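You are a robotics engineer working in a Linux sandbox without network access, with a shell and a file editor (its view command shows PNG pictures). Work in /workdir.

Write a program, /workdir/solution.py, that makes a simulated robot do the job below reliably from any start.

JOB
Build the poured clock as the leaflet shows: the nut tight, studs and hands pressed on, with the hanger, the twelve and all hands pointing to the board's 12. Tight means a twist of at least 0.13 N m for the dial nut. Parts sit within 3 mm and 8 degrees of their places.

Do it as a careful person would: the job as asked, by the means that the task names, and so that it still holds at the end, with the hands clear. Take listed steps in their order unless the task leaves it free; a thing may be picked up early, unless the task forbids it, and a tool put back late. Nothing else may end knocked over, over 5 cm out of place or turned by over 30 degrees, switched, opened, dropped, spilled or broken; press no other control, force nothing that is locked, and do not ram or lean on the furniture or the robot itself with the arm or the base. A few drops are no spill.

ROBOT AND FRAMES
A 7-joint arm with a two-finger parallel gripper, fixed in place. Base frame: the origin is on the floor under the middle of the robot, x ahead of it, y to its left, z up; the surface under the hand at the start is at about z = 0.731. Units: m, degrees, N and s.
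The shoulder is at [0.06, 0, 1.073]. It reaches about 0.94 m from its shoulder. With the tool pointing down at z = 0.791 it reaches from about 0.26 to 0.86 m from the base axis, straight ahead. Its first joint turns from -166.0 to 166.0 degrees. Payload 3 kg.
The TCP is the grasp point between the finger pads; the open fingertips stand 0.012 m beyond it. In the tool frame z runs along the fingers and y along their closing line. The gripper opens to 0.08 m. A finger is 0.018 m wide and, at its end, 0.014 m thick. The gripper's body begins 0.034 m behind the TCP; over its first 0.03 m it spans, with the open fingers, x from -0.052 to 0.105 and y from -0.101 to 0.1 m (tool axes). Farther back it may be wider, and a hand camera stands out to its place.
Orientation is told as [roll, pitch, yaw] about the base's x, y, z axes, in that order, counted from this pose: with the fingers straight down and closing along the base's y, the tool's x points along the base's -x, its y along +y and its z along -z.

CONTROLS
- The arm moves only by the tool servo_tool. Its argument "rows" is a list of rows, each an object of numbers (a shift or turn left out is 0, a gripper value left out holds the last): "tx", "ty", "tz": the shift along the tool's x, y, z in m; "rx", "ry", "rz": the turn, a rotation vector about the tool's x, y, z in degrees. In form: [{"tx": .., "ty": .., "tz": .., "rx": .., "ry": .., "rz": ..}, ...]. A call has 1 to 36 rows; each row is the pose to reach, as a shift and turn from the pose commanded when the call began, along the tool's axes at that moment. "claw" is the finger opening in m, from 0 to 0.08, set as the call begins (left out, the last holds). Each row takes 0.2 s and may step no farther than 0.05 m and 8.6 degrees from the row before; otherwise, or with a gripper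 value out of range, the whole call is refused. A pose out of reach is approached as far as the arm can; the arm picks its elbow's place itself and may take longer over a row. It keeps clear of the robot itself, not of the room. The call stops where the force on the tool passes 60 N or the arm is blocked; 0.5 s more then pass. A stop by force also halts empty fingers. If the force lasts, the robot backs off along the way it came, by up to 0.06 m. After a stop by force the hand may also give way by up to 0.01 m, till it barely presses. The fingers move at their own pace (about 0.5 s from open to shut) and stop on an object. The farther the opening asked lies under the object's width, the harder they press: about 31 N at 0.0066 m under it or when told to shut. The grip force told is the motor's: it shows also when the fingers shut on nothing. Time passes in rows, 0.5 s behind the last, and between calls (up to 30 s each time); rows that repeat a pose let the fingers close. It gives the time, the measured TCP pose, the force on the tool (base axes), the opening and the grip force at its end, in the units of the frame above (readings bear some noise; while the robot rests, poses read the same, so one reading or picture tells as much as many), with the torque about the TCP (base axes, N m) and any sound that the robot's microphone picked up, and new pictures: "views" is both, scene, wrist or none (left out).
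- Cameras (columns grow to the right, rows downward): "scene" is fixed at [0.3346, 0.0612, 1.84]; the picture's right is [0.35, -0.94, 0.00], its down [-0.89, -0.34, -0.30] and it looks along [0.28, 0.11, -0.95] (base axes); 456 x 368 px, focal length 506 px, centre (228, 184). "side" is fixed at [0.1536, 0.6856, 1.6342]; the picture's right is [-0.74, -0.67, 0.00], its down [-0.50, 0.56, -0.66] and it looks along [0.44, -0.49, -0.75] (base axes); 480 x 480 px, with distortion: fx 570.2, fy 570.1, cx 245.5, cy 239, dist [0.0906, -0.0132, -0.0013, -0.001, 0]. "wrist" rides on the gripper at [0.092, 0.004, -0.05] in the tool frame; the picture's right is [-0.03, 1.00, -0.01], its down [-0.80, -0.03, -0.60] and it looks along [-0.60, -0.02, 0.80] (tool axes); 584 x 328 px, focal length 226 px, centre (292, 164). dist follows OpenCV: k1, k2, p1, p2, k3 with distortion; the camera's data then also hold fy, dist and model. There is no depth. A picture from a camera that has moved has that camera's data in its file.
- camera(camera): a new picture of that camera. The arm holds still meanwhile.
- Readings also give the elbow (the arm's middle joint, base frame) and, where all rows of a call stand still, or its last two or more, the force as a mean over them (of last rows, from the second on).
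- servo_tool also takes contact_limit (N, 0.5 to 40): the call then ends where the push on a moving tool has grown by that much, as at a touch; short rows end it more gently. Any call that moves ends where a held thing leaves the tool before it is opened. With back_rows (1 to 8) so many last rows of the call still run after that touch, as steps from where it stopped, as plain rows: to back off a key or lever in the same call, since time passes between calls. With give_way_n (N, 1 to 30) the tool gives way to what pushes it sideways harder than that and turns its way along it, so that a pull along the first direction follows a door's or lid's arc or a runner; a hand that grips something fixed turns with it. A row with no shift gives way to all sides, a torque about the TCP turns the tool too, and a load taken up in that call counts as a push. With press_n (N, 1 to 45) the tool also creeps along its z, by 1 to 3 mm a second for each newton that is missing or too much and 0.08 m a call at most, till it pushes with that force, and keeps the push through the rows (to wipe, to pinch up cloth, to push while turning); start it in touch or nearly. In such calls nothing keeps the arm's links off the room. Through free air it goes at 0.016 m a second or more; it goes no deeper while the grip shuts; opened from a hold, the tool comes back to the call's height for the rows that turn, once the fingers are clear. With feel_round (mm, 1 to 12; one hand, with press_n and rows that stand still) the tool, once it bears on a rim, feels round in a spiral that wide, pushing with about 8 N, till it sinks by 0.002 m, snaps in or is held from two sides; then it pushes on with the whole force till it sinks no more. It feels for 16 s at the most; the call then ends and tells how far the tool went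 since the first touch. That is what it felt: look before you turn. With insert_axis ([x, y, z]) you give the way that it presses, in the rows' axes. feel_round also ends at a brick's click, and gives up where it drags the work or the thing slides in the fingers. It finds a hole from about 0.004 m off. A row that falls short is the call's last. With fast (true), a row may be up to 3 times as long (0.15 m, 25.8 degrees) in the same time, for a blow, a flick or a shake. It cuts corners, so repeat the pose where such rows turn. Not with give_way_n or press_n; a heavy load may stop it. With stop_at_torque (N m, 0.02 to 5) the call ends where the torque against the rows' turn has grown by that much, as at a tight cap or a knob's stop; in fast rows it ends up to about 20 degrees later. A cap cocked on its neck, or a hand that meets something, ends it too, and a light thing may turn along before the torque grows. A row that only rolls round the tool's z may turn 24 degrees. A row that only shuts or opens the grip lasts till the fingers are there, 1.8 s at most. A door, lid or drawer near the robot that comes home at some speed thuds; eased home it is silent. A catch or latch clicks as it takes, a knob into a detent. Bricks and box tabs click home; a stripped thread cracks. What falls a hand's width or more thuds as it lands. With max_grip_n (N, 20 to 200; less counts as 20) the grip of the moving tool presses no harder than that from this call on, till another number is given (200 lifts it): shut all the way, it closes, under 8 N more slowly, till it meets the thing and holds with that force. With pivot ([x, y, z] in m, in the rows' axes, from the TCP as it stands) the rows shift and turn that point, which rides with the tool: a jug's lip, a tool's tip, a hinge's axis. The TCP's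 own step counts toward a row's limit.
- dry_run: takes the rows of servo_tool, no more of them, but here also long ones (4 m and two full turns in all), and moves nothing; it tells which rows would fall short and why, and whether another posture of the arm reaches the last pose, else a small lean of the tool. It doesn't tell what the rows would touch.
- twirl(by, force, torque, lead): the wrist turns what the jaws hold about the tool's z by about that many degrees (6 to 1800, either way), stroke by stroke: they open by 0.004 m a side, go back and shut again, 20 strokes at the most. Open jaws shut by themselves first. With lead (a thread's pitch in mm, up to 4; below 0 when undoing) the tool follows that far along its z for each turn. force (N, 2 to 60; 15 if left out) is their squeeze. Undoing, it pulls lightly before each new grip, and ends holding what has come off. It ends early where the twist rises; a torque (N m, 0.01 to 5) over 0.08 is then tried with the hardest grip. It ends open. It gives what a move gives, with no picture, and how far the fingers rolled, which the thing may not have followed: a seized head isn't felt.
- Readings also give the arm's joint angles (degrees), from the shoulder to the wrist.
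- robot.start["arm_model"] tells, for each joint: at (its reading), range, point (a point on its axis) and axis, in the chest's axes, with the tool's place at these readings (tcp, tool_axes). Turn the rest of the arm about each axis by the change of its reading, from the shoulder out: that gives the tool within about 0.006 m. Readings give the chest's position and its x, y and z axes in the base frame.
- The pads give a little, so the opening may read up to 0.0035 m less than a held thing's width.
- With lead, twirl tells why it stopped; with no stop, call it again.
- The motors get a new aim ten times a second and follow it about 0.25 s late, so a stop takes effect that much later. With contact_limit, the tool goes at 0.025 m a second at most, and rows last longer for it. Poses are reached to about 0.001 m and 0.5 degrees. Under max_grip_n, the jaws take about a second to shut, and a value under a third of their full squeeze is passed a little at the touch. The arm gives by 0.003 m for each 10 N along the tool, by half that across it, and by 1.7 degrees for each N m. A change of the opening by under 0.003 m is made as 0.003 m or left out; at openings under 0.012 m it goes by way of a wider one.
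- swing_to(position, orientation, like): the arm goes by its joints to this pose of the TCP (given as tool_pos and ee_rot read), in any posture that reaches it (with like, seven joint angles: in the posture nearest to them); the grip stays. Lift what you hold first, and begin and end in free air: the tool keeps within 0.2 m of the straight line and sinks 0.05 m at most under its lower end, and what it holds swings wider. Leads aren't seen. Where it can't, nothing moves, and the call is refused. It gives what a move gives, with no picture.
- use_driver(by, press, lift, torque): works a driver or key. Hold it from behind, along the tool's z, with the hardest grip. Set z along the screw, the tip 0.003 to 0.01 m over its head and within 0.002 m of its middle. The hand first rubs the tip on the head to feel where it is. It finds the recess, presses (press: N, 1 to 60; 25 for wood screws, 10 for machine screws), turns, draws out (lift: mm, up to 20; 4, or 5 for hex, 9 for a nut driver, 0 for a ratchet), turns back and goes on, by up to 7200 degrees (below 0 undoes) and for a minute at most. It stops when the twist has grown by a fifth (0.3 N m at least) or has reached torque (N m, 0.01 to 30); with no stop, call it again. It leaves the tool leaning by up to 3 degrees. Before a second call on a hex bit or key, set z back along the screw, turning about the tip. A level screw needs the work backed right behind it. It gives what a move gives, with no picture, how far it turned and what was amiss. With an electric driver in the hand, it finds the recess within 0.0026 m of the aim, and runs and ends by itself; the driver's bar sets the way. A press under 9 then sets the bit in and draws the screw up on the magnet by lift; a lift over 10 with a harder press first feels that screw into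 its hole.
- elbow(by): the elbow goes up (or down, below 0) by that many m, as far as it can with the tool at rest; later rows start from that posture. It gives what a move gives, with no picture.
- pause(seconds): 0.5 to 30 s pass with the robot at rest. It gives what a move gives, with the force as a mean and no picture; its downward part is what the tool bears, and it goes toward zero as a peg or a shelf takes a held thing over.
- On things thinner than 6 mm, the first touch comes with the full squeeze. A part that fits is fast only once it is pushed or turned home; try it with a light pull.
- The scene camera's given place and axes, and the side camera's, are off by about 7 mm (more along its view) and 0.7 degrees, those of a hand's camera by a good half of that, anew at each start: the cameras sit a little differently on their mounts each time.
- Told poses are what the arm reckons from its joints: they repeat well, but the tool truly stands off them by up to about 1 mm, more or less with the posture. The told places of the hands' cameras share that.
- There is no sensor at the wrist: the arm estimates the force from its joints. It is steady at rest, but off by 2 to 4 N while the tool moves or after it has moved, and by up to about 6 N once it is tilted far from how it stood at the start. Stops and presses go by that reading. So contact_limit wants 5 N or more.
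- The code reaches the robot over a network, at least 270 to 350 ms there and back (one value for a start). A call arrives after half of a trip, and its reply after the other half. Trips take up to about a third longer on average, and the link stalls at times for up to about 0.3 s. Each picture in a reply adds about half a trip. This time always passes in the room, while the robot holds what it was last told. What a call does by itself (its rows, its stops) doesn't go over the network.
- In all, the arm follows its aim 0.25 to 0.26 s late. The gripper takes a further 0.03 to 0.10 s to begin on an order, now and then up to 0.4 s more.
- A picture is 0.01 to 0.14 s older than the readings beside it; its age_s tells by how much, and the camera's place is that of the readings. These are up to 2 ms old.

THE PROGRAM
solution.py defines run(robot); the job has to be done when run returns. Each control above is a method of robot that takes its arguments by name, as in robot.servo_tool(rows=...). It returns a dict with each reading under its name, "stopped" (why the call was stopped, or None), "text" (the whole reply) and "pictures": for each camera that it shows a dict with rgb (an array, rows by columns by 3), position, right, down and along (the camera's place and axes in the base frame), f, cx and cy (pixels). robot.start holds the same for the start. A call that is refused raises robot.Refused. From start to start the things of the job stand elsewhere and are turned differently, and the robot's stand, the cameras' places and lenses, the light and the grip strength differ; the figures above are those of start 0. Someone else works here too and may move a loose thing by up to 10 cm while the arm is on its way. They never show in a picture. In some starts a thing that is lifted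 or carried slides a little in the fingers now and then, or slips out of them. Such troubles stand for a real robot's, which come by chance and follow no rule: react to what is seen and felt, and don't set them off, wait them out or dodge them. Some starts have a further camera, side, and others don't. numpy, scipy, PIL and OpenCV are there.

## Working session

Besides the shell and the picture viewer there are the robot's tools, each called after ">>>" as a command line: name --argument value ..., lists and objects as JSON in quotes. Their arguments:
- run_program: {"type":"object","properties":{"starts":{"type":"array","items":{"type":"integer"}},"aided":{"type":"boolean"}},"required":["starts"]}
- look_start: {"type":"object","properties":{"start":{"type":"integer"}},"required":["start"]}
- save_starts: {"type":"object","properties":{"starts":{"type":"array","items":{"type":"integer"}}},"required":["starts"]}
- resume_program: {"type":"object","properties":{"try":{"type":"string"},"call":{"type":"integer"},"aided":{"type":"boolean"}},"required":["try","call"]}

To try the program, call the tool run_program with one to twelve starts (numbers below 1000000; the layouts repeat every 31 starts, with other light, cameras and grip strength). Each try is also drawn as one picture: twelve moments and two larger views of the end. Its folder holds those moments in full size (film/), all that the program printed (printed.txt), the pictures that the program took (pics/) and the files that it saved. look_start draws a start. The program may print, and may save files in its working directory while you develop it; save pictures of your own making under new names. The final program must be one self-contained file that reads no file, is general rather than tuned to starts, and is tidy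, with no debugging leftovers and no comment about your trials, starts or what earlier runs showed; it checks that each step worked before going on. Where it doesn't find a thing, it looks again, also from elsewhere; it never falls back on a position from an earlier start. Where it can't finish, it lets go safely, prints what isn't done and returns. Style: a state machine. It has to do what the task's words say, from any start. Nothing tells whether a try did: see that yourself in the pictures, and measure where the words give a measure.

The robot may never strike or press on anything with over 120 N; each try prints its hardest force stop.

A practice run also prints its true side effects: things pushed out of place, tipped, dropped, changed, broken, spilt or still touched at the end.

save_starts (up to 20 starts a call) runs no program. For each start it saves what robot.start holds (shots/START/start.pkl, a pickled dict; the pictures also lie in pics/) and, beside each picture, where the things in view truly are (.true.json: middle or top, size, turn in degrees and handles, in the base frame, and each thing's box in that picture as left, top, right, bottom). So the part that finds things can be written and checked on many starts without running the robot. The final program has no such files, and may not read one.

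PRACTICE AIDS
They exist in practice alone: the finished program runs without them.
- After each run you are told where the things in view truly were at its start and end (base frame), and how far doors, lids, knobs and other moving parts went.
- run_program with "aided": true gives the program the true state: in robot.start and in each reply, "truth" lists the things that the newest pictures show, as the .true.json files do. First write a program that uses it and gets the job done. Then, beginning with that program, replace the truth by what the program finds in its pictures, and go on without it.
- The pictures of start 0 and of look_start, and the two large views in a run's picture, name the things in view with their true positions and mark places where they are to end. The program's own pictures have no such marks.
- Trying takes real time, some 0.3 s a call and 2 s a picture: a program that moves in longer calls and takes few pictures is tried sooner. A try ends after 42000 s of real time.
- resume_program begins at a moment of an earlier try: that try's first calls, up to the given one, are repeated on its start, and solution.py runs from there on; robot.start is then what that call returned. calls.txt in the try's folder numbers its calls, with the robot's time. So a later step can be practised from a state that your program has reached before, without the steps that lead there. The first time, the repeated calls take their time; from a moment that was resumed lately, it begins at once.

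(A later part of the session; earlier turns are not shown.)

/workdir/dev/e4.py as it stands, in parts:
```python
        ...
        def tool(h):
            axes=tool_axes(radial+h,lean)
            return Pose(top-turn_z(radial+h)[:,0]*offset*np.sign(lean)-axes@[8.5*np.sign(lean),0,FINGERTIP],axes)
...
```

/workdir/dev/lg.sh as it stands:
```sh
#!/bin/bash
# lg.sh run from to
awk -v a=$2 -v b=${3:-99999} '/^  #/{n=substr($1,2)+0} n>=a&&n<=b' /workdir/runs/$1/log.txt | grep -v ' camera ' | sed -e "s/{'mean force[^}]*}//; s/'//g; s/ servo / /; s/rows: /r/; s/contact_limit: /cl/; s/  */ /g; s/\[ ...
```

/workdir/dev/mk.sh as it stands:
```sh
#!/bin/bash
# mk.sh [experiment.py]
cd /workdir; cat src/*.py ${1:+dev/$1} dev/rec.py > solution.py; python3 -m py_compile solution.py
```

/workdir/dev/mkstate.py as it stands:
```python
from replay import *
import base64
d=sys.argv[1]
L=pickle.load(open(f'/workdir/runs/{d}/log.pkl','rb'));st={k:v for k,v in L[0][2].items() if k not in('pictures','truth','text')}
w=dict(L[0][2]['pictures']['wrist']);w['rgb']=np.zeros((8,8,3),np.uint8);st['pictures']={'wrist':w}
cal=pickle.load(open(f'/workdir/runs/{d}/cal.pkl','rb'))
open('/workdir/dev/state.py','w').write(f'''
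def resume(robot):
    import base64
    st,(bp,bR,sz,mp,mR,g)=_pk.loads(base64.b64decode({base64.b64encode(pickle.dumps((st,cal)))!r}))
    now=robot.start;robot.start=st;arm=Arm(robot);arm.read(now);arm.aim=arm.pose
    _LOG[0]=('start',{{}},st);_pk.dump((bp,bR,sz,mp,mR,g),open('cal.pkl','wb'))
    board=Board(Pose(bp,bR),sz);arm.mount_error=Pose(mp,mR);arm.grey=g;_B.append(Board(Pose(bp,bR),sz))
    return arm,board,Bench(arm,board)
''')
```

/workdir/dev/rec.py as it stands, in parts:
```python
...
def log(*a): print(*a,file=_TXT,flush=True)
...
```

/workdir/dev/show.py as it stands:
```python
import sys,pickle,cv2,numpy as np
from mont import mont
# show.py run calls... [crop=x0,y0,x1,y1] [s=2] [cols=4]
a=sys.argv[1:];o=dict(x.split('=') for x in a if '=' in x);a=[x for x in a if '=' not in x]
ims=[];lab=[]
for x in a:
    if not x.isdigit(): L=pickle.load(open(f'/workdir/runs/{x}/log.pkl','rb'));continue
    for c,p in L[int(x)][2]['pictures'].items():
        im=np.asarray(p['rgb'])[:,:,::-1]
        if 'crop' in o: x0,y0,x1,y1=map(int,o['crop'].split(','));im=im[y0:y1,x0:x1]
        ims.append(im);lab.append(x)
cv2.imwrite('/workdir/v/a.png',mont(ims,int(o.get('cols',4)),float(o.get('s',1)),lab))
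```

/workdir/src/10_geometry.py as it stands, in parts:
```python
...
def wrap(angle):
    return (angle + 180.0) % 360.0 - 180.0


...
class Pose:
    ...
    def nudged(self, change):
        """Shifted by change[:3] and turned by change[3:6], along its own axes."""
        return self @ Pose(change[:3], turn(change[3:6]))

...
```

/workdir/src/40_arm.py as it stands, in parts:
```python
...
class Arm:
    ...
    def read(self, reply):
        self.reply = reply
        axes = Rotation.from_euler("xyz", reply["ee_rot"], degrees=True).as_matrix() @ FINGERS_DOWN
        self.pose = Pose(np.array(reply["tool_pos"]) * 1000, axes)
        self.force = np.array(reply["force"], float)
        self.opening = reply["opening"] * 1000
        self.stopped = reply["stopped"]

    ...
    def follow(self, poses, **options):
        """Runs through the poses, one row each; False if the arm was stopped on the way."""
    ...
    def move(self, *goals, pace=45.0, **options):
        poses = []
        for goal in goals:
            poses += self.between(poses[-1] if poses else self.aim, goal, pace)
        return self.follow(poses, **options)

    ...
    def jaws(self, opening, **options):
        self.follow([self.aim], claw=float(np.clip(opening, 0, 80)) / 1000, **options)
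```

```bash
cd /workdir && dev/lg.sh $(ls runs | tail -1) 78 92 | grep -v '^face'; dev/lg.sh $(ls runs | tail -1) 143 200 400;  grep camera runs/016_start3/log.txt | cut -d' ' -f3 | xargs
```

```text
 #78 126s {r1} [36.8 -280.9 106.9] [0.1 -11.8 -43.9] F [1.3, -1.6, 1.2] o 79.9 0.0 
 #79 128s {r5, claw: 0.08} [-69.5 -212.9 177.8] [0. -0.1 -29.5] F [0.4, 0.2, 1.1] o 79.9 0.0 
 #81 134s {r19} [-21.1 -204.4 117.1] [-63.9 0. 37.2] F [0.1, -2.3, -0.9] o 79.9 0.0 
 #82 137s {r11, cl10} [-4.2 -227.2 87.1] [-63.8 0. 37.2] F [-1.8, -3.6, -1.3] o 79.9 0.1 
 #83 138s {r1, claw: 0.0} [-2.9 -228.7 93.5] [-65.6 -0.4 37.1] F [1.8, -6.4, 8.6] o 5.8 66.8 
 T poured face [41.2 -284.6 64.8] yaw 31 tilt 22 z [26.2 103.5]
 #84 140s {r5} [-3.8 -227.3 108.2] [-63.6 0. 37.2] F [0.8, -2.8, -2.6] o 5.8 66.8 
 T poured face [38.6 -282. 74.2] yaw 31 tilt 26 z [27.2 120.2]
 #85 142s {r5} [-4.1 -226.5 181. ] [-63.6 0. 37.2] F [-1.3, -4.0, -3.2] o 5.8 67.2 
 T poured face [37.7 -280.7 147.4] yaw 31 tilt 26 z [100.4 193.3]
room 12.663349305230408
 #87 147s {r18} [-10.8 74.8 145.7] [-72. -0.1 6.5] F [0.5, -3.1, 0.6] o 5.8 67.2 
 T poured face [-1.8 2.6 122.3] yaw -0 tilt 18 z [88.9 154.7]
 #88 148s {r1} [-10.7 74.8 140.3] [-72. -0.1 6.5] F [1.3, -2.4, -0.5] o 5.8 67.6 
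 T poured face [-1.8 2.6 116. ] yaw -0 tilt 18 z [83.6 149.5]
 #89 149s {r1} [-8.7 75.4 138.8] [-72. -0.1 6.5] F [0.2, -3.1, -0.8] o 5.8 67.4 
 T poured face [0.4 3.2 115. ] yaw -0 tilt 18 z [81.5 148.4]
 #90 150s {r1} [-9. 75.4 136.3] [-72. -0.1 6.5] F [0.6, -3.5, -1.1] o 5.8 66.7 
 T poured face [0.4 3.2 112.9] yaw -0 tilt 18 z [79.5 145.3]
 T poured face [-0.6 3.4 112.9] yaw -0 tilt 18 z [79.5 146.3]
 #143 216s {r1} [-3. 0.5 124.6] [0.2 0. 0.4] F [1.1, 0.1, 0.8] o 15.5 67.0 
 T dial nut [-1.2 0.4 115. ] yaw 3 tilt 0 z [111.8 118.1]
 #144 217s {r1} [-1.8 -0.2 122.5] [0.2 0. 0.4] F [0.9, -0.1, 1.3] o 15.5 67.3 
 T dial nut [-0.2 0.2 112.9] yaw 3 tilt 0 z [109.8 116. ]
 #145 218s {r1} [-1.8 -0.4 120.3] [0.2 0. 0.4] F [0.8, -1.0, 2.0] o 15.5 67.0 
 T dial nut [-0.2 0.2 110.8] yaw 3 tilt 0 z [107.7 113.9]
 #147 220s {r2, cl8} [-1.9 0.3 113.7] [0.1 0. 0.4] F [-1.0, -1.0, 0.0] o 15.5 67.2 
 T dial nut [-0.2 0.2 103.5] yaw 3 tilt 0 z [100.4 106.6]
miss [-0.74 -0.08 21.46]
 #148 223s {r8, cl8} [-1.1 0.3 96.4] [0.1 0. 0.4] F [0.7, -1.2, 2.7] o 15.5 67.0 stopped in row 8: touch
 T brass [0. 1.2 77.4] yaw -28 tilt 0 z [76.3 77.4]
 T dial nut [-0.2 0.2 86.8] yaw 3 tilt 0 z [83.6 89.9]
miss [-0.04 0.12 4.86]
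 #150 272s twirl {by: 720, force: 15, torque: 0.2, lead: 1.0} [-0. -0.2 94.4] [-0.3 -0.1 -0.9] F [0.5, -0.2, -0.3] o 26.3 0.0 
 T hanger [18.9 -0.3 59.6] yaw -1 tilt 0 z [50.2 68. ]
 T rubber [-0.2 0.2 69. ] yaw -15 tilt 0 z [68. 70.1]
 T poured face [0.6 -1.1 73.2] yaw -0 tilt 0 z [70.1 76.3]
 T brass [-0.2 0.2 77.4] yaw -28 tilt 0 z [76.3 77.4]
 T dial nut [-0.2 0.2 84.7] yaw 6 tilt 0 z [81.5 87.8]
clock: 271.7
tool_pos: [0.7332, -0.0823, 0.8293]
ee_rot: [-0.3, -0.1, 10.1]
force: [0.5, -0.2, -0.3] ... : [0.7332, -0.0823, 0.8293]
ee_rot: [-0.3, -0.1, 10.1]
force: [0.5, -0.2, -0.3]
mean force: [0.31, -0.37, -0.41]
moment: [0.17, -0.04, -0.01]
opening: 0.0263
grip_force: 0.0
joint angles: [1.6, 40.8, -9.6, 96.6, 8.8, 43.2, -22.2]
elbow: [0.328, -0.0061, 1.2588]
chest position: [-0.0001, -0.0001, 1.073]
chest axes: [[1.0, 0.0, 0.0], [0.0, 1.0, 0.0], [0.0, 0.0, 1.0]]
fingers rolled: 720.0
strokes: 6
 #152 321s twirl {by: 720, force: 15, torque: 0.2, lead: 1.0} [0.6 -0.1 93. ] [-0.4 0.5 -2.5] F [0.1, -0.3, 0.9] o 26.3 0.0 
 T poured face [0.6 -1.1 73.2] yaw -2 tilt 0 z [70.1 76.3]
 T brass [0.8 -0. 77.4] yaw -30 tilt 0 z [76.3 77.4]
 T dial nut [0.8 -0. 82.6] yaw 12 tilt 0 z [79.5 85.7]
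 T movement [0.8 -0. 77.4] yaw -0 tilt 0 z [50.2 103.5]
clock: 320.7
tool_pos: [0.7338, -0.0821, 0.828]
ee_rot: [-0.4, 0.5, 8.5]
force: [0.1, -0.3, 0.9]
mea ... ool_pos: [0.7338, -0.0821, 0.828]
ee_rot: [-0.4, 0.5, 8.5]
force: [0.1, -0.3, 0.9]
mean force: [0.23, -0.39, 0.7]
moment: [0.1, -0.01, 0.04]
opening: 0.0263
grip_force: 0.0
joint angles: [-4.8, 40.8, -2.3, 96.0, 1.4, 43.7, -16.1]
elbow: [0.3277, -0.0259, 1.258]
chest position: [-0.0001, -0.0001, 1.073]
chest axes: [[1.0, 0.0, 0.0], [0.0, 1.0, 0.0], [0.0, 0.0, 1.0]]
fingers rolled: 720.0
strokes: 6
 #154 371s twirl {by: 720, force: 15, torque: 0.2, lead: 1.0} [0.5 0. 91.8] [-0.9 0.1 -3.8] F [0.8, -0.1, 0.9] o 26.3 0.2 
 T hanger [18.9 -0.3 58.6] yaw -2 tilt 0 z [50.2 68. ]
 T rubber [0. 1.2 69. ] yaw -16 tilt 0 z [68. 70.1]
 T poured face [0.8 -0. 73.2] yaw -3 tilt 0 z [70.1 76.3]
 T brass [0.8 -0. 76.3] yaw -33 tilt 0 z [76.3 77.4]
 T dial nut [0.8 -0. 80.5] yaw 121 tilt 0 z [77.4 83.6]
 T movement [0.8 -0. 77.4] yaw -1 tilt 0 z [50.2 103.5]
clock: 371.2
tool_pos: [0.7337, -0.082, 0.8268]
ee_rot: [-0.9, 0.1, 7.2]
force: [0.8, -0.1, 0.9]
mea ... ol_pos: [0.7337, -0.082, 0.8268]
ee_rot: [-0.9, 0.1, 7.2]
force: [0.8, -0.1, 0.9]
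mean force: [0.76, -0.17, 0.92]
moment: [0.11, -0.01, 0.03]
opening: 0.0263
grip_force: 0.2
joint angles: [-6.4, 40.6, -0.4, 96.6, -1.0, 42.7, -13.2]
elbow: [0.327, -0.031, 1.259]
chest position: [-0.0001, -0.0001, 1.073]
chest axes: [[1.0, 0.0, 0.0], [0.0, 1.0, 0.0], [0.0, 0.0, 1.0]]
fingers rolled: 720.0
strokes: 6
#2 #4 #6 #8 #10 #12 #14 #21 #23 #29 #32 #35 #37 #39 #46 #48 #54 #57 #60 #62 #68 #74 #80 #86 #91 #92 #98 #102 #104 #106 #113 #115 #121 #124 #127 #129 #131 #138 #140 #146 #149 #151 #153 #155
```

```bash
cd /workdir && (cd dev; python3 mkstate.py 016_start3; python3 show.py 016_start3 115 124 127 140 146 149 151 153 155 crop=245,180,385,328 s=2.2 cols=5); dev/lg.sh 016_start3 93 100; dev/lg.sh 016_start3 129 137;  cat dev/e3.py dev/state.py > dev/e4.py; cat >> dev/e4.py <<'E'
def run(robot):
    arm,board,bench=resume(robot);s=board.size
    def test(n):
        arm.move(board.tool(0,0,91));arm.jaws(0);log('M',arm.reply['moment'])
        for k in range(n):
            arm.move(arm.aim.nudged([0,0,0,0,0,3]),stop_at_torque=.3);log('M',arm.reply['moment'])
        arm.jaws(28);log('M',arm.reply['moment'])
    test(5)
    arm.move(board.tool(0,0,91))
    o=robot.twirl(by=360,force=25,torque=.2,lead=1.0);log(o['text'][-200:]);arm.read(o);arm.aim=arm.pose
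    test(3)
E
dev/mk.sh e4.py
```

```text
 #93 153s {r5, cl8} [-10.9 74.8 119.9] [-72.1 -0.1 6.5] F [1.1, -4.0, -0.4] o 5.8 67.2 
 T hanger [18.9 -0.3 59.6] yaw -0 tilt 1 z [51.3 68. ]
 T rubber [0. 1.2 69. ] yaw -15 tilt 1 z [68. 71.1]
 T poured face [-1.8 2.6 96.2] yaw -0 tilt 18 z [62.7 129.6]
 T movement [0. 1.2 77.4] yaw -0 tilt 1 z [50.2 104.5]
 #94 155s {r1, claw: 0.03} [-10.8 75. 119.8] [-72. -0.1 6.5] F [0.8, -3.2, 0.0] o 29.9 0.2 
 T hanger [18.9 -0.3 59.6] yaw -0 tilt 0 z [50.2 68. ]
 T rubber [0. 1.2 69. ] yaw -15 tilt 0 z [68. 70.1]
 T poured face [-0.4 -0.9 87.8] yaw 1 tilt 15 z [62.7 113.9]
 T movement [-0.2 0.2 77.4] yaw -0 tilt 0 z [50.2 103.5]
 #95 156s {r1, claw: 0.055} [-10.9 74.9 119.8] [-72.1 -0.1 6.5] F [0.8, -3.3, 0.0] o 54.7 0.1 
 T poured face [-0.2 0.2 82.6] yaw 1 tilt 9 z [64.8 100.4]
 #96 157s {r1, claw: 0.08} [-10.9 74.9 119.7] [-72.1 -0.1 6.5] F [0.8, -3.2, 0.0] o 79.9 0.1 
 T poured face [0. 1.2 77.4] yaw 1 tilt 4 z [68. 86.8]
room 8.7912323240488
 #97 160s {r7} [-9.5 62.3 102.5] [-63.1 -0.2 6.5] F [-0.1, -1.8, 0.3] o 79.9 0.1 
 T rubber [-0.2 0.2 69. ] yaw -15 tilt 0 z [68. 70.1]
 T poured face [0.6 -1.1 73.2] yaw -0 tilt 0 z [70.1 76.3]
 #99 162s {r5} [-13.1 98.5 102.4] [-63.1 -0.2 6.5] F [1.5, -4.9, 1.0] o 79.9 0.0 
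 #100 163s {r2} [-13.4 98.5 185.8] [-62.9 -0.1 6.6] F [2.2, -1.5, -1.5] o 79.9 0.1 
found dial nut 1.0552327632904053 0.8142857142857143 [-94.69 161.45 11.98] 0.0
 #130 201s {r3} [-98.1 161.1 52.1] [0.2 -0.2 -14.9] F [1.2, -0.5, 2.0] o 50.4 0.0 
refined 0.8285714285714286 [-94.71 161.31 11.93] 0.0
 #132 203s {r1, claw: 0.03} [-97.9 161.2 51.6] [0.1 -0.1 -14.8] F [1.2, -0.8, 1.5] o 30.2 0.0 
 #133 204s {r2} [-97.6 161.2 39.4] [0.1 -0.1 -14.8] F [0.6, 0.9, 3.3] o 30.2 0.0 
 #134 206s {r1} [-95.4 160.5 37.1] [0.1 0. -14.8] F [-0.3, 1.4, 4.3] o 30.2 0.0 
 #135 207s {r1} [-95.4 161.2 34.8] [0.1 0. -14.7] F [0.0, 0.5, 3.6] o 30.2 0.0 
 #136 208s {r3, cl8} [-95.6 162. 25.2] [0.1 0. -14.8] F [-0.8, -1.1, 2.5] o 30.2 0.1 
 #137 209s {r1, claw: 0.0} [-95.7 161.8 25.2] [0.1 0. -14.8] F [-0.4, -1.7, 2.6] o 15.5 66.6 
 T dial nut [-94.5 161.1 15.7] yaw -13 tilt 0 z [12.6 18.9]
```

View /workdir/v/a.png

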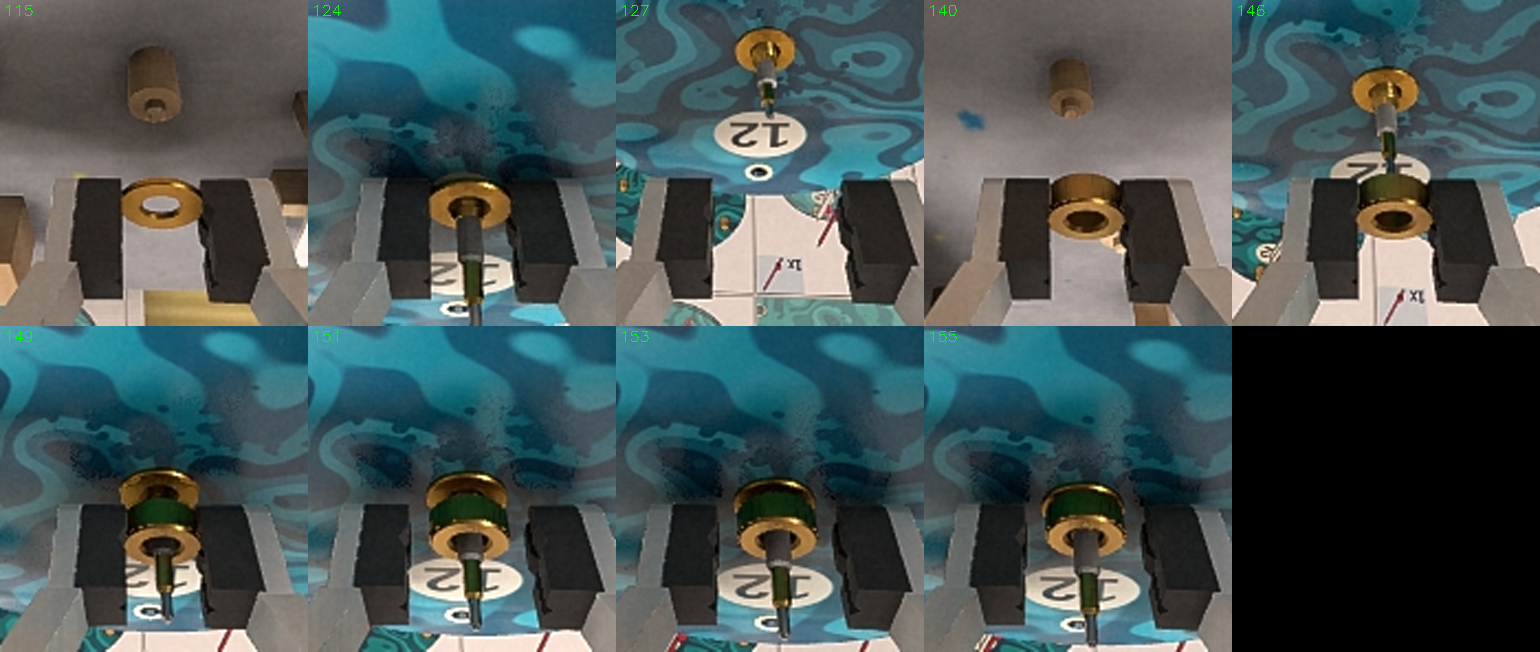

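>>> resume_program --try "016_start3" --call 154 --aided true

```text
start 3: the program ran to its end; ended at 421 s after 16 calls; force stops 0; side effects: the hand isn't clear of clock rubber; picture: runs/017_start3/film.png
truly, at the start (base frame, m): clock hanger middle [0.788, 0.085, 0.757], turned -79.0 degrees; rubber washer middle [0.685, 0.065, 0.756], turned -79.0 degrees; poured clock face middle [0.815, -0.333, 0.795], turned 96.0 degrees; brass washer middle [0.676, 0.121, 0.755], turned -107.0 degrees; dial nut middle [0.615, 0.052, 0.754], turned -90.0 degrees; hour stud middle [0.64, -0.276, 0.753], turned -173.0 degrees; hour stud middle [0.648, -0.32, 0.753], turned 51.0 degrees; hour stud middle [0.657, -0.364, 0.753], turned -103.0 degrees; hour stud middle [0.666, -0.408, 0.753], turned -113.0 degrees; hour hand middle [0.578, 0.162, 0.755], turned 122.0 degrees; minute hand middle [0.718, 0.188, 0.755], turned -79.0 degrees; second hand middle [0.641, 0.241, 0.757], turned -79.0 degrees
truly, at the end (base frame, m): clock hanger middle [0.751, -0.08, 0.796], turned -82.0 degrees; rubber washer middle [0.733, -0.081, 0.805], turned -97.0 degrees; poured clock face middle [0.734, -0.082, 0.809], turned -85.0 degrees; brass washer middle [0.734, -0.082, 0.812], turned -116.0 degrees; dial nut middle [0.734, -0.082, 0.816], turned -2.0 degrees; hour stud middle [0.64, -0.276, 0.753], turned -173.0 degrees; hour stud middle [0.648, -0.32, 0.753], turned 51.0 degrees; hour stud middle [0.657, -0.364, 0.753], turned -103.0 degrees; hour stud middle [0.666, -0.408, 0.753], turned -113.0 degrees; hour hand middle [0.578, 0.162, 0.755], turned 122.0 degrees; minute hand middle [0.718, 0.188, 0.755], turned -79.0 degrees; second hand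 middle [0.641, 0.241, 0.757], turned -79.0 degrees; clock movement middle [0.734, -0.082, 0.813], turned -80.0 degrees; clock work board middle [0.715, -0.086, 0.765], turned -79.0 degrees; clock leaflet middle [0.97, -0.036, 0.856], turned -79.0 degrees
```

```bash
cd /workdir && dev/lg.sh $(ls runs | tail -1) 2 200 400
```

```text
 #2 374s {r1, claw: 0.0} [0.4 -0.2 91.2] [0.1 -0.1 0.2] F [0.3, -0.2, 0.4] o 15.5 67.3 
 T hanger [18.9 -0.3 59.6] yaw -1 tilt 0 z [50.2 68. ]
 T rubber [-0.2 0.2 69. ] yaw -16 tilt 0 z [68. 70.1]
 T poured face [0.6 -1.1 73.2] yaw -3 tilt 0 z [70.1 76.3]
 T movement [0.8 -0. 77.4] yaw -0 tilt 0 z [50.2 103.5]
M [0.07, 0.14, 0.11]
 #3 375s {r1, stop_at_torque: 0.3} [0.4 -0.1 91.2] [0.1 -0.1 -2.5] F [-0.6, -0.8, 2.2] o 15.5 66.7 
 T hanger [18.9 -0.3 59.6] yaw -2 tilt 0 z [50.2 68. ]
 T rubber [0. 1.2 69. ] yaw -16 tilt 0 z [68. 70.1]
 T poured face [0.8 -0. 73.2] yaw -3 tilt 0 z [70.1 76.3]
 T brass [0.8 -0. 76.3] yaw -34 tilt 0 z [76.3 77.4]
 T dial nut [0.8 -0. 80.5] yaw 119 tilt 0 z [77.4 83.6]
 T movement [0.8 -0. 77.4] yaw -1 tilt 0 z [50.2 103.5]
M [0.16, -0.01, 0.13]
 #4 376s {r1, stop_at_torque: 0.3} [0.3 -0. 91.2] [0.1 -0.1 -5.6] F [1.0, -0.2, 1.2] o 15.5 67.1 
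 T poured face [0.8 -0. 73.2] yaw -4 tilt 0 z [70.1 76.3]
 T dial nut [0.8 -0. 80.5] yaw 116 tilt 0 z [77.4 83.6]
M [0.07, 0.16, 0.17]
 #5 377s {r1, stop_at_torque: 0.3} [0.3 -0. 91.2] [0.1 -0.1 -8.6] F [1.6, 0.0, 1.8] o 15.5 66.8 
 T dial nut [0.8 -0. 80.5] yaw 113 tilt 0 z [77.4 83.6]
M [0.04, 0.16, 0.04]
 #6 378s {r1, stop_at_torque: 0.3} [0.3 -0. 91.2] [0.1 -0.1 -11.5] F [1.3, 1.3, 1.0] o 15.5 66.8 
 T dial nut [0.8 -0. 80.5] yaw 110 tilt 0 z [77.4 83.6]
M [-0.13, 0.07, 0.11]
 #7 379s {r1, stop_at_torque: 0.3} [0.3 -0. 91.2] [0. -0.1 -14.6] F [0.9, -0.1, -0.1] o 15.5 66.8 
 T dial nut [0.8 -0. 80.5] yaw 107 tilt 0 z [77.4 83.6]
M [0.03, 0.08, 0.14]
 #8 380s {r1, claw: 0.028} [0.4 0.1 91.2] [0. -0.1 -14.6] F [1.0, 0.1, -0.4] o 27.4 0.0 
M [0.09, 0.04, 0.04]
 #9 382s {r3} [0.4 0.1 91.3] [0. -0.1 0.3] F [-1.1, -0.1, 2.5] o 27.4 0.0 
 #10 414s twirl {by: 360, force: 25, torque: 0.2, lead: 1.0} [0.5 0. 90.9] [-0.1 0.5 0.1] F [1.1, 0.0, 0.1] o 26.3 0.0 
 T rubber [0. 1.2 69. ] yaw -17 tilt 0 z [68. 70.1]
 T poured face [0.8 -0. 73.2] yaw -5 tilt 0 z [70.1 76.3]
 T brass [0.8 -0. 76.3] yaw -37 tilt 0 z [76.3 77.4]
 T dial nut [0.8 -0. 80.5] yaw 86 tilt 0 z [77.4 83.6]
.1, 96.0, -1.4, 43.5, -17.1]
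elbow: [0.3272, -0.0349, 1.2581]
chest position: [-0.0001, -0.0001, 1.073]
chest axes: [[1.0, 0.0, 0.0], [0.0, 1.0, 0.0], [0.0, 0.0, 1.0]]
fingers rolled: 360.0
strokes: 4
 #11 415s {r1} [-0.7 -0.1 91.2] [0.1 -0.4 0.1] F [1.2, 0.6, 0.9] o 26.3 0.1 
 #12 416s {r1, claw: 0.0} [-0.8 -0. 91.1] [0.1 -0.4 0.1] F [1.1, 0.6, 0.9] o 15.5 66.5 
M [-0.1, 0.06, 0.08]
 #13 417s {r1, stop_at_torque: 0.3} [-0.8 -0. 91.1] [0.1 -0.4 -2.4] F [1.2, -1.6, 0.5] o 15.5 67.2 
 T hanger [18.7 -1.4 59.6] yaw -2 tilt 0 z [50.2 68. ]
 T rubber [-0.2 0.2 69. ] yaw -18 tilt 0 z [68. 70.1]
 T dial nut [0.8 -0. 80.5] yaw 84 tilt 0 z [77.4 83.6]
M [0.24, 0.08, 0.2]
 #14 418s {r1, stop_at_torque: 0.3} [-0.7 0.1 91.1] [0.1 -0.4 -5.4] F [0.8, -2.1, 0.9] o 15.5 66.2 
 T hanger [18.7 -1.4 59.6] yaw -3 tilt 0 z [50.2 68. ]
 T poured face [0.8 -0. 73.2] yaw -6 tilt 0 z [70.1 76.3]
 T dial nut [0.8 -0. 80.5] yaw 81 tilt 0 z [77.4 83.6]
M [0.24, 0.04, 0.27]
 #15 419s {r1, stop_at_torque: 0.3} [-0.7 0.1 91.1] [0.1 -0.4 -8.5] F [1.0, -0.9, 1.8] o 15.5 66.5 
 T dial nut [0.8 -0. 80.5] yaw 78 tilt 0 z [77.4 83.6]
M [0.11, 0.12, 0.33]
 #16 421s {r1, claw: 0.028} [-0.7 0.2 91.1] [0.1 -0.4 -8.8] F [1.1, -0.7, 1.6] o 27.7 0.1 
 T rubber [0. 1.2 69. ] yaw -18 tilt 0 z [68. 70.1]
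 T dial nut [0.8 -0. 80.5] yaw 77 tilt 0 z [77.4 83.6]
M [0.22, 0.09, 0.17]
```

```bash
cd /workdir && cat dev/e3.py dev/state.py > dev/e4.py; cat >> dev/e4.py <<'E'
def tr(arm,board):
    return [(t['name'][-6:],round(wrap(t['yaw']+90-board.pose.yaw))) for t in arm.reply['truth'] if t['name'] in('dial nut','poured clock face','clock hanger')]
def run(robot):
    arm,board,bench=resume(robot);s=board.size
    arm.jaws(28);z=96.0
    for n in range(6):
        arm.move(board.tool(0,0,z,180));arm.move(board.tool(0,0,z,180));arm.jaws(0,max_grip_n=20 if n<3 else 200)
        arm.follow([board.tool(0,0,z-a/360,180-a) for a in range(20,301,20)],stop_at_torque=.25);z-=300/360
        log('S',n,arm.reply['moment'],arm.force,arm.stopped,tr(arm,board));arm.jaws(28,max_grip_n=200)
    arm.move(board.tool(0,0,z,180));arm.jaws(0)
    for a in range(10,301,10):
        arm.follow([board.tool(0,0,z-a/720,180-a)]);log('S',a,round(arm.pose.yaw-arm.aim.yaw,1),arm.reply['moment'][2],tr(arm,board),{k:v for k,v in arm.reply.items() if 'sound' in k or 'heard' in k})
    arm.jaws(28)
E
dev/mk.sh e4.py
```

```text
(no output)
```

>>> resume_program --try "016_start3" --call 148 --aided true

```text
start 3: the program ran to its end; ended at 382 s after 77 calls; force stops 0; side effects: the hand isn't clear of clock hanger; picture: runs/018_start3/film.png
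truly, at the start (base frame, m): clock hanger middle [0.788, 0.085, 0.757], turned -79.0 degrees; rubber washer middle [0.685, 0.065, 0.756], turned -79.0 degrees; poured clock face middle [0.815, -0.333, 0.795], turned 96.0 degrees; brass washer middle [0.676, 0.121, 0.755], turned -107.0 degrees; dial nut middle [0.615, 0.052, 0.754], turned -90.0 degrees; hour stud middle [0.64, -0.276, 0.753], turned -173.0 degrees; hour stud middle [0.648, -0.32, 0.753], turned 51.0 degrees; hour stud middle [0.657, -0.364, 0.753], turned -103.0 degrees; hour stud middle [0.666, -0.408, 0.753], turned -113.0 degrees; hour hand middle [0.578, 0.162, 0.755], turned 122.0 degrees; minute hand middle [0.718, 0.188, 0.755], turned -79.0 degrees; second hand middle [0.641, 0.241, 0.757], turned -79.0 degrees
truly, at the end (base frame, m): clock hanger middle [0.751, -0.079, 0.796], turned -81.0 degrees; rubber washer middle [0.733, -0.081, 0.805], turned -96.0 degrees; poured clock face middle [0.734, -0.081, 0.809], turned -81.0 degrees; brass washer middle [0.734, -0.082, 0.812], turned -111.0 degrees; dial nut middle [0.733, -0.082, 0.816], turned -8.0 degrees; hour stud middle [0.64, -0.276, 0.753], turned -173.0 degrees; hour stud middle [0.648, -0.32, 0.753], turned 51.0 degrees; hour stud middle [0.657, -0.364, 0.753], turned -103.0 degrees; hour stud middle [0.666, -0.408, 0.753], turned -113.0 degrees; hour hand middle [0.578, 0.162, 0.755], turned 122.0 degrees; minute hand middle [0.718, 0.188, 0.755], turned -79.0 degrees; second hand middle [0.641, 0.241, 0.757], turned -79.0 degrees; clock movement middle [0.733, -0.082, 0.813], turned -80.0 degrees; clock work board middle [0.715, -0.086, 0.765], turned -79.0 degrees; clock leaflet middle [0.97, -0.036, 0.856], turned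 -79.0 degrees
```

```bash
cd /workdir && grep '^S' runs/$(ls runs | tail -1)/log.txt
```

```text
S 0 [0.29, -0.11, 0.05] [ 0.4 -1.8  0.8] None [('hanger', -1), ('k face', 0), ('al nut', 65)]
S 1 [0.11, 0.05, 0.07] [0.6 0.  0.7] None [('hanger', -1), ('k face', 0), ('al nut', 125)]
S 2 [0.13, 0.19, 0.0] [ 1.6 -1.1  0.6] None [('hanger', -1), ('k face', 0), ('al nut', -175)]
S 3 [0.18, 0.21, -0.01] [ 1.5 -0.8  0.9] None [('hanger', 0), ('k face', 0), ('al nut', -114)]
S 4 [0.23, 0.11, 0.07] [ 1.2 -1.3  1.2] None [('hanger', -1), ('k face', 0), ('al nut', -53)]
S 5 [0.28, -0.04, 0.16] [ 0.6 -3.   2.4] None [('hanger', -1), ('k face', 1), ('al nut', 7)]
S 10 -0.1 0.04 [('hanger', -1), ('k face', 0), ('al nut', -3)] {}
S 20 -0.0 0.12 [('hanger', -1), ('k face', 0), ('al nut', -13)] {}
S 30 -0.1 0.07 [('hanger', -1), ('k face', 0), ('al nut', -23)] {}
S 40 0.3 0.15 [('hanger', 0), ('k face', 0), ('al nut', -33)] {}
S 50 0.2 0.01 [('hanger', 0), ('k face', 0), ('al nut', -43)] {}
S 60 0.2 0.06 [('hanger', -1), ('k face', 0), ('al nut', -53)] {}
S 70 0.2 0.13 [('hanger', -1), ('k face', 0), ('al nut', -63)] {}
S 80 -0.0 -0.04 [('hanger', 0), ('k face', 0), ('al nut', -73)] {}
S 90 -0.2 0.0 [('hanger', 0), ('k face', 0), ('al nut', -83)] {}
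S 100 0.2 0.13 [('hanger', 0), ('k face', 0), ('al nut', -93)] {}
S 110 -0.1 0.05 [('hanger', 0), ('k face', 0), ('al nut', -103)] {}
S 120 0.2 -0.05 [('hanger', 0), ('k face', 0), ('al nut', -113)] {}
S 130 -0.1 0.06 [('hanger', 0), ('k face', 0), ('al nut', -123)] {}
S 140 0.3 -0.02 [('hanger', 0), ('k face', 0), ('al nut', -133)] {}
S 150 0.3 -0.02 [('hanger', 0), ('k face', 0), ('al nut', -143)] {}
S 160 0.1 0.07 [('hanger', 0), ('k face', 0), ('al nut', -153)] {}
S 170 0.2 -0.01 [('hanger', 0), ('k face', 0), ('al nut', -163)] {}
S 180 -0.0 0.04 [('hanger', 0), ('k face', 0), ('al nut', -173)] {}
S 190 -0.0 0.11 [('hanger', 0), ('k face', 0), ('al nut', 177)] {}
S 200 0.1 0.07 [('hanger', 0), ('k face', 0), ('al nut', 167)] {}
S 210 0.3 0.03 [('hanger', 0), ('k face', 0), ('al nut', 158)] {}
S 220 -0.1 0.12 [('hanger', 0), ('k face', 0), ('al nut', 147)] {}
S 230 0.1 0.06 [('hanger', -1), ('k face', 0), ('al nut', 138)] {}
S 240 -0.0 0.12 [('hanger', -1), ('k face', -1), ('al nut', 128)] {}
S 250 0.1 -0.02 [('hanger', -2), ('k face', -1), ('al nut', 118)] {}
S 260 0.2 0.01 [('hanger', -2), ('k face', -1), ('al nut', 109)] {}
S 270 -0.0 0.11 [('hanger', -2), ('k face', -2), ('al nut', 99)] {}
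S 280 0.5 0.1 [('hanger', -2), ('k face', -2), ('al nut', 91)] {}
S 290 0.3 0.09 [('hanger', -2), ('k face', -2), ('al nut', 81)] {}
S 300 0.1 0.17 [('hanger', -2), ('k face', -2), ('al nut', 71)] {}
```

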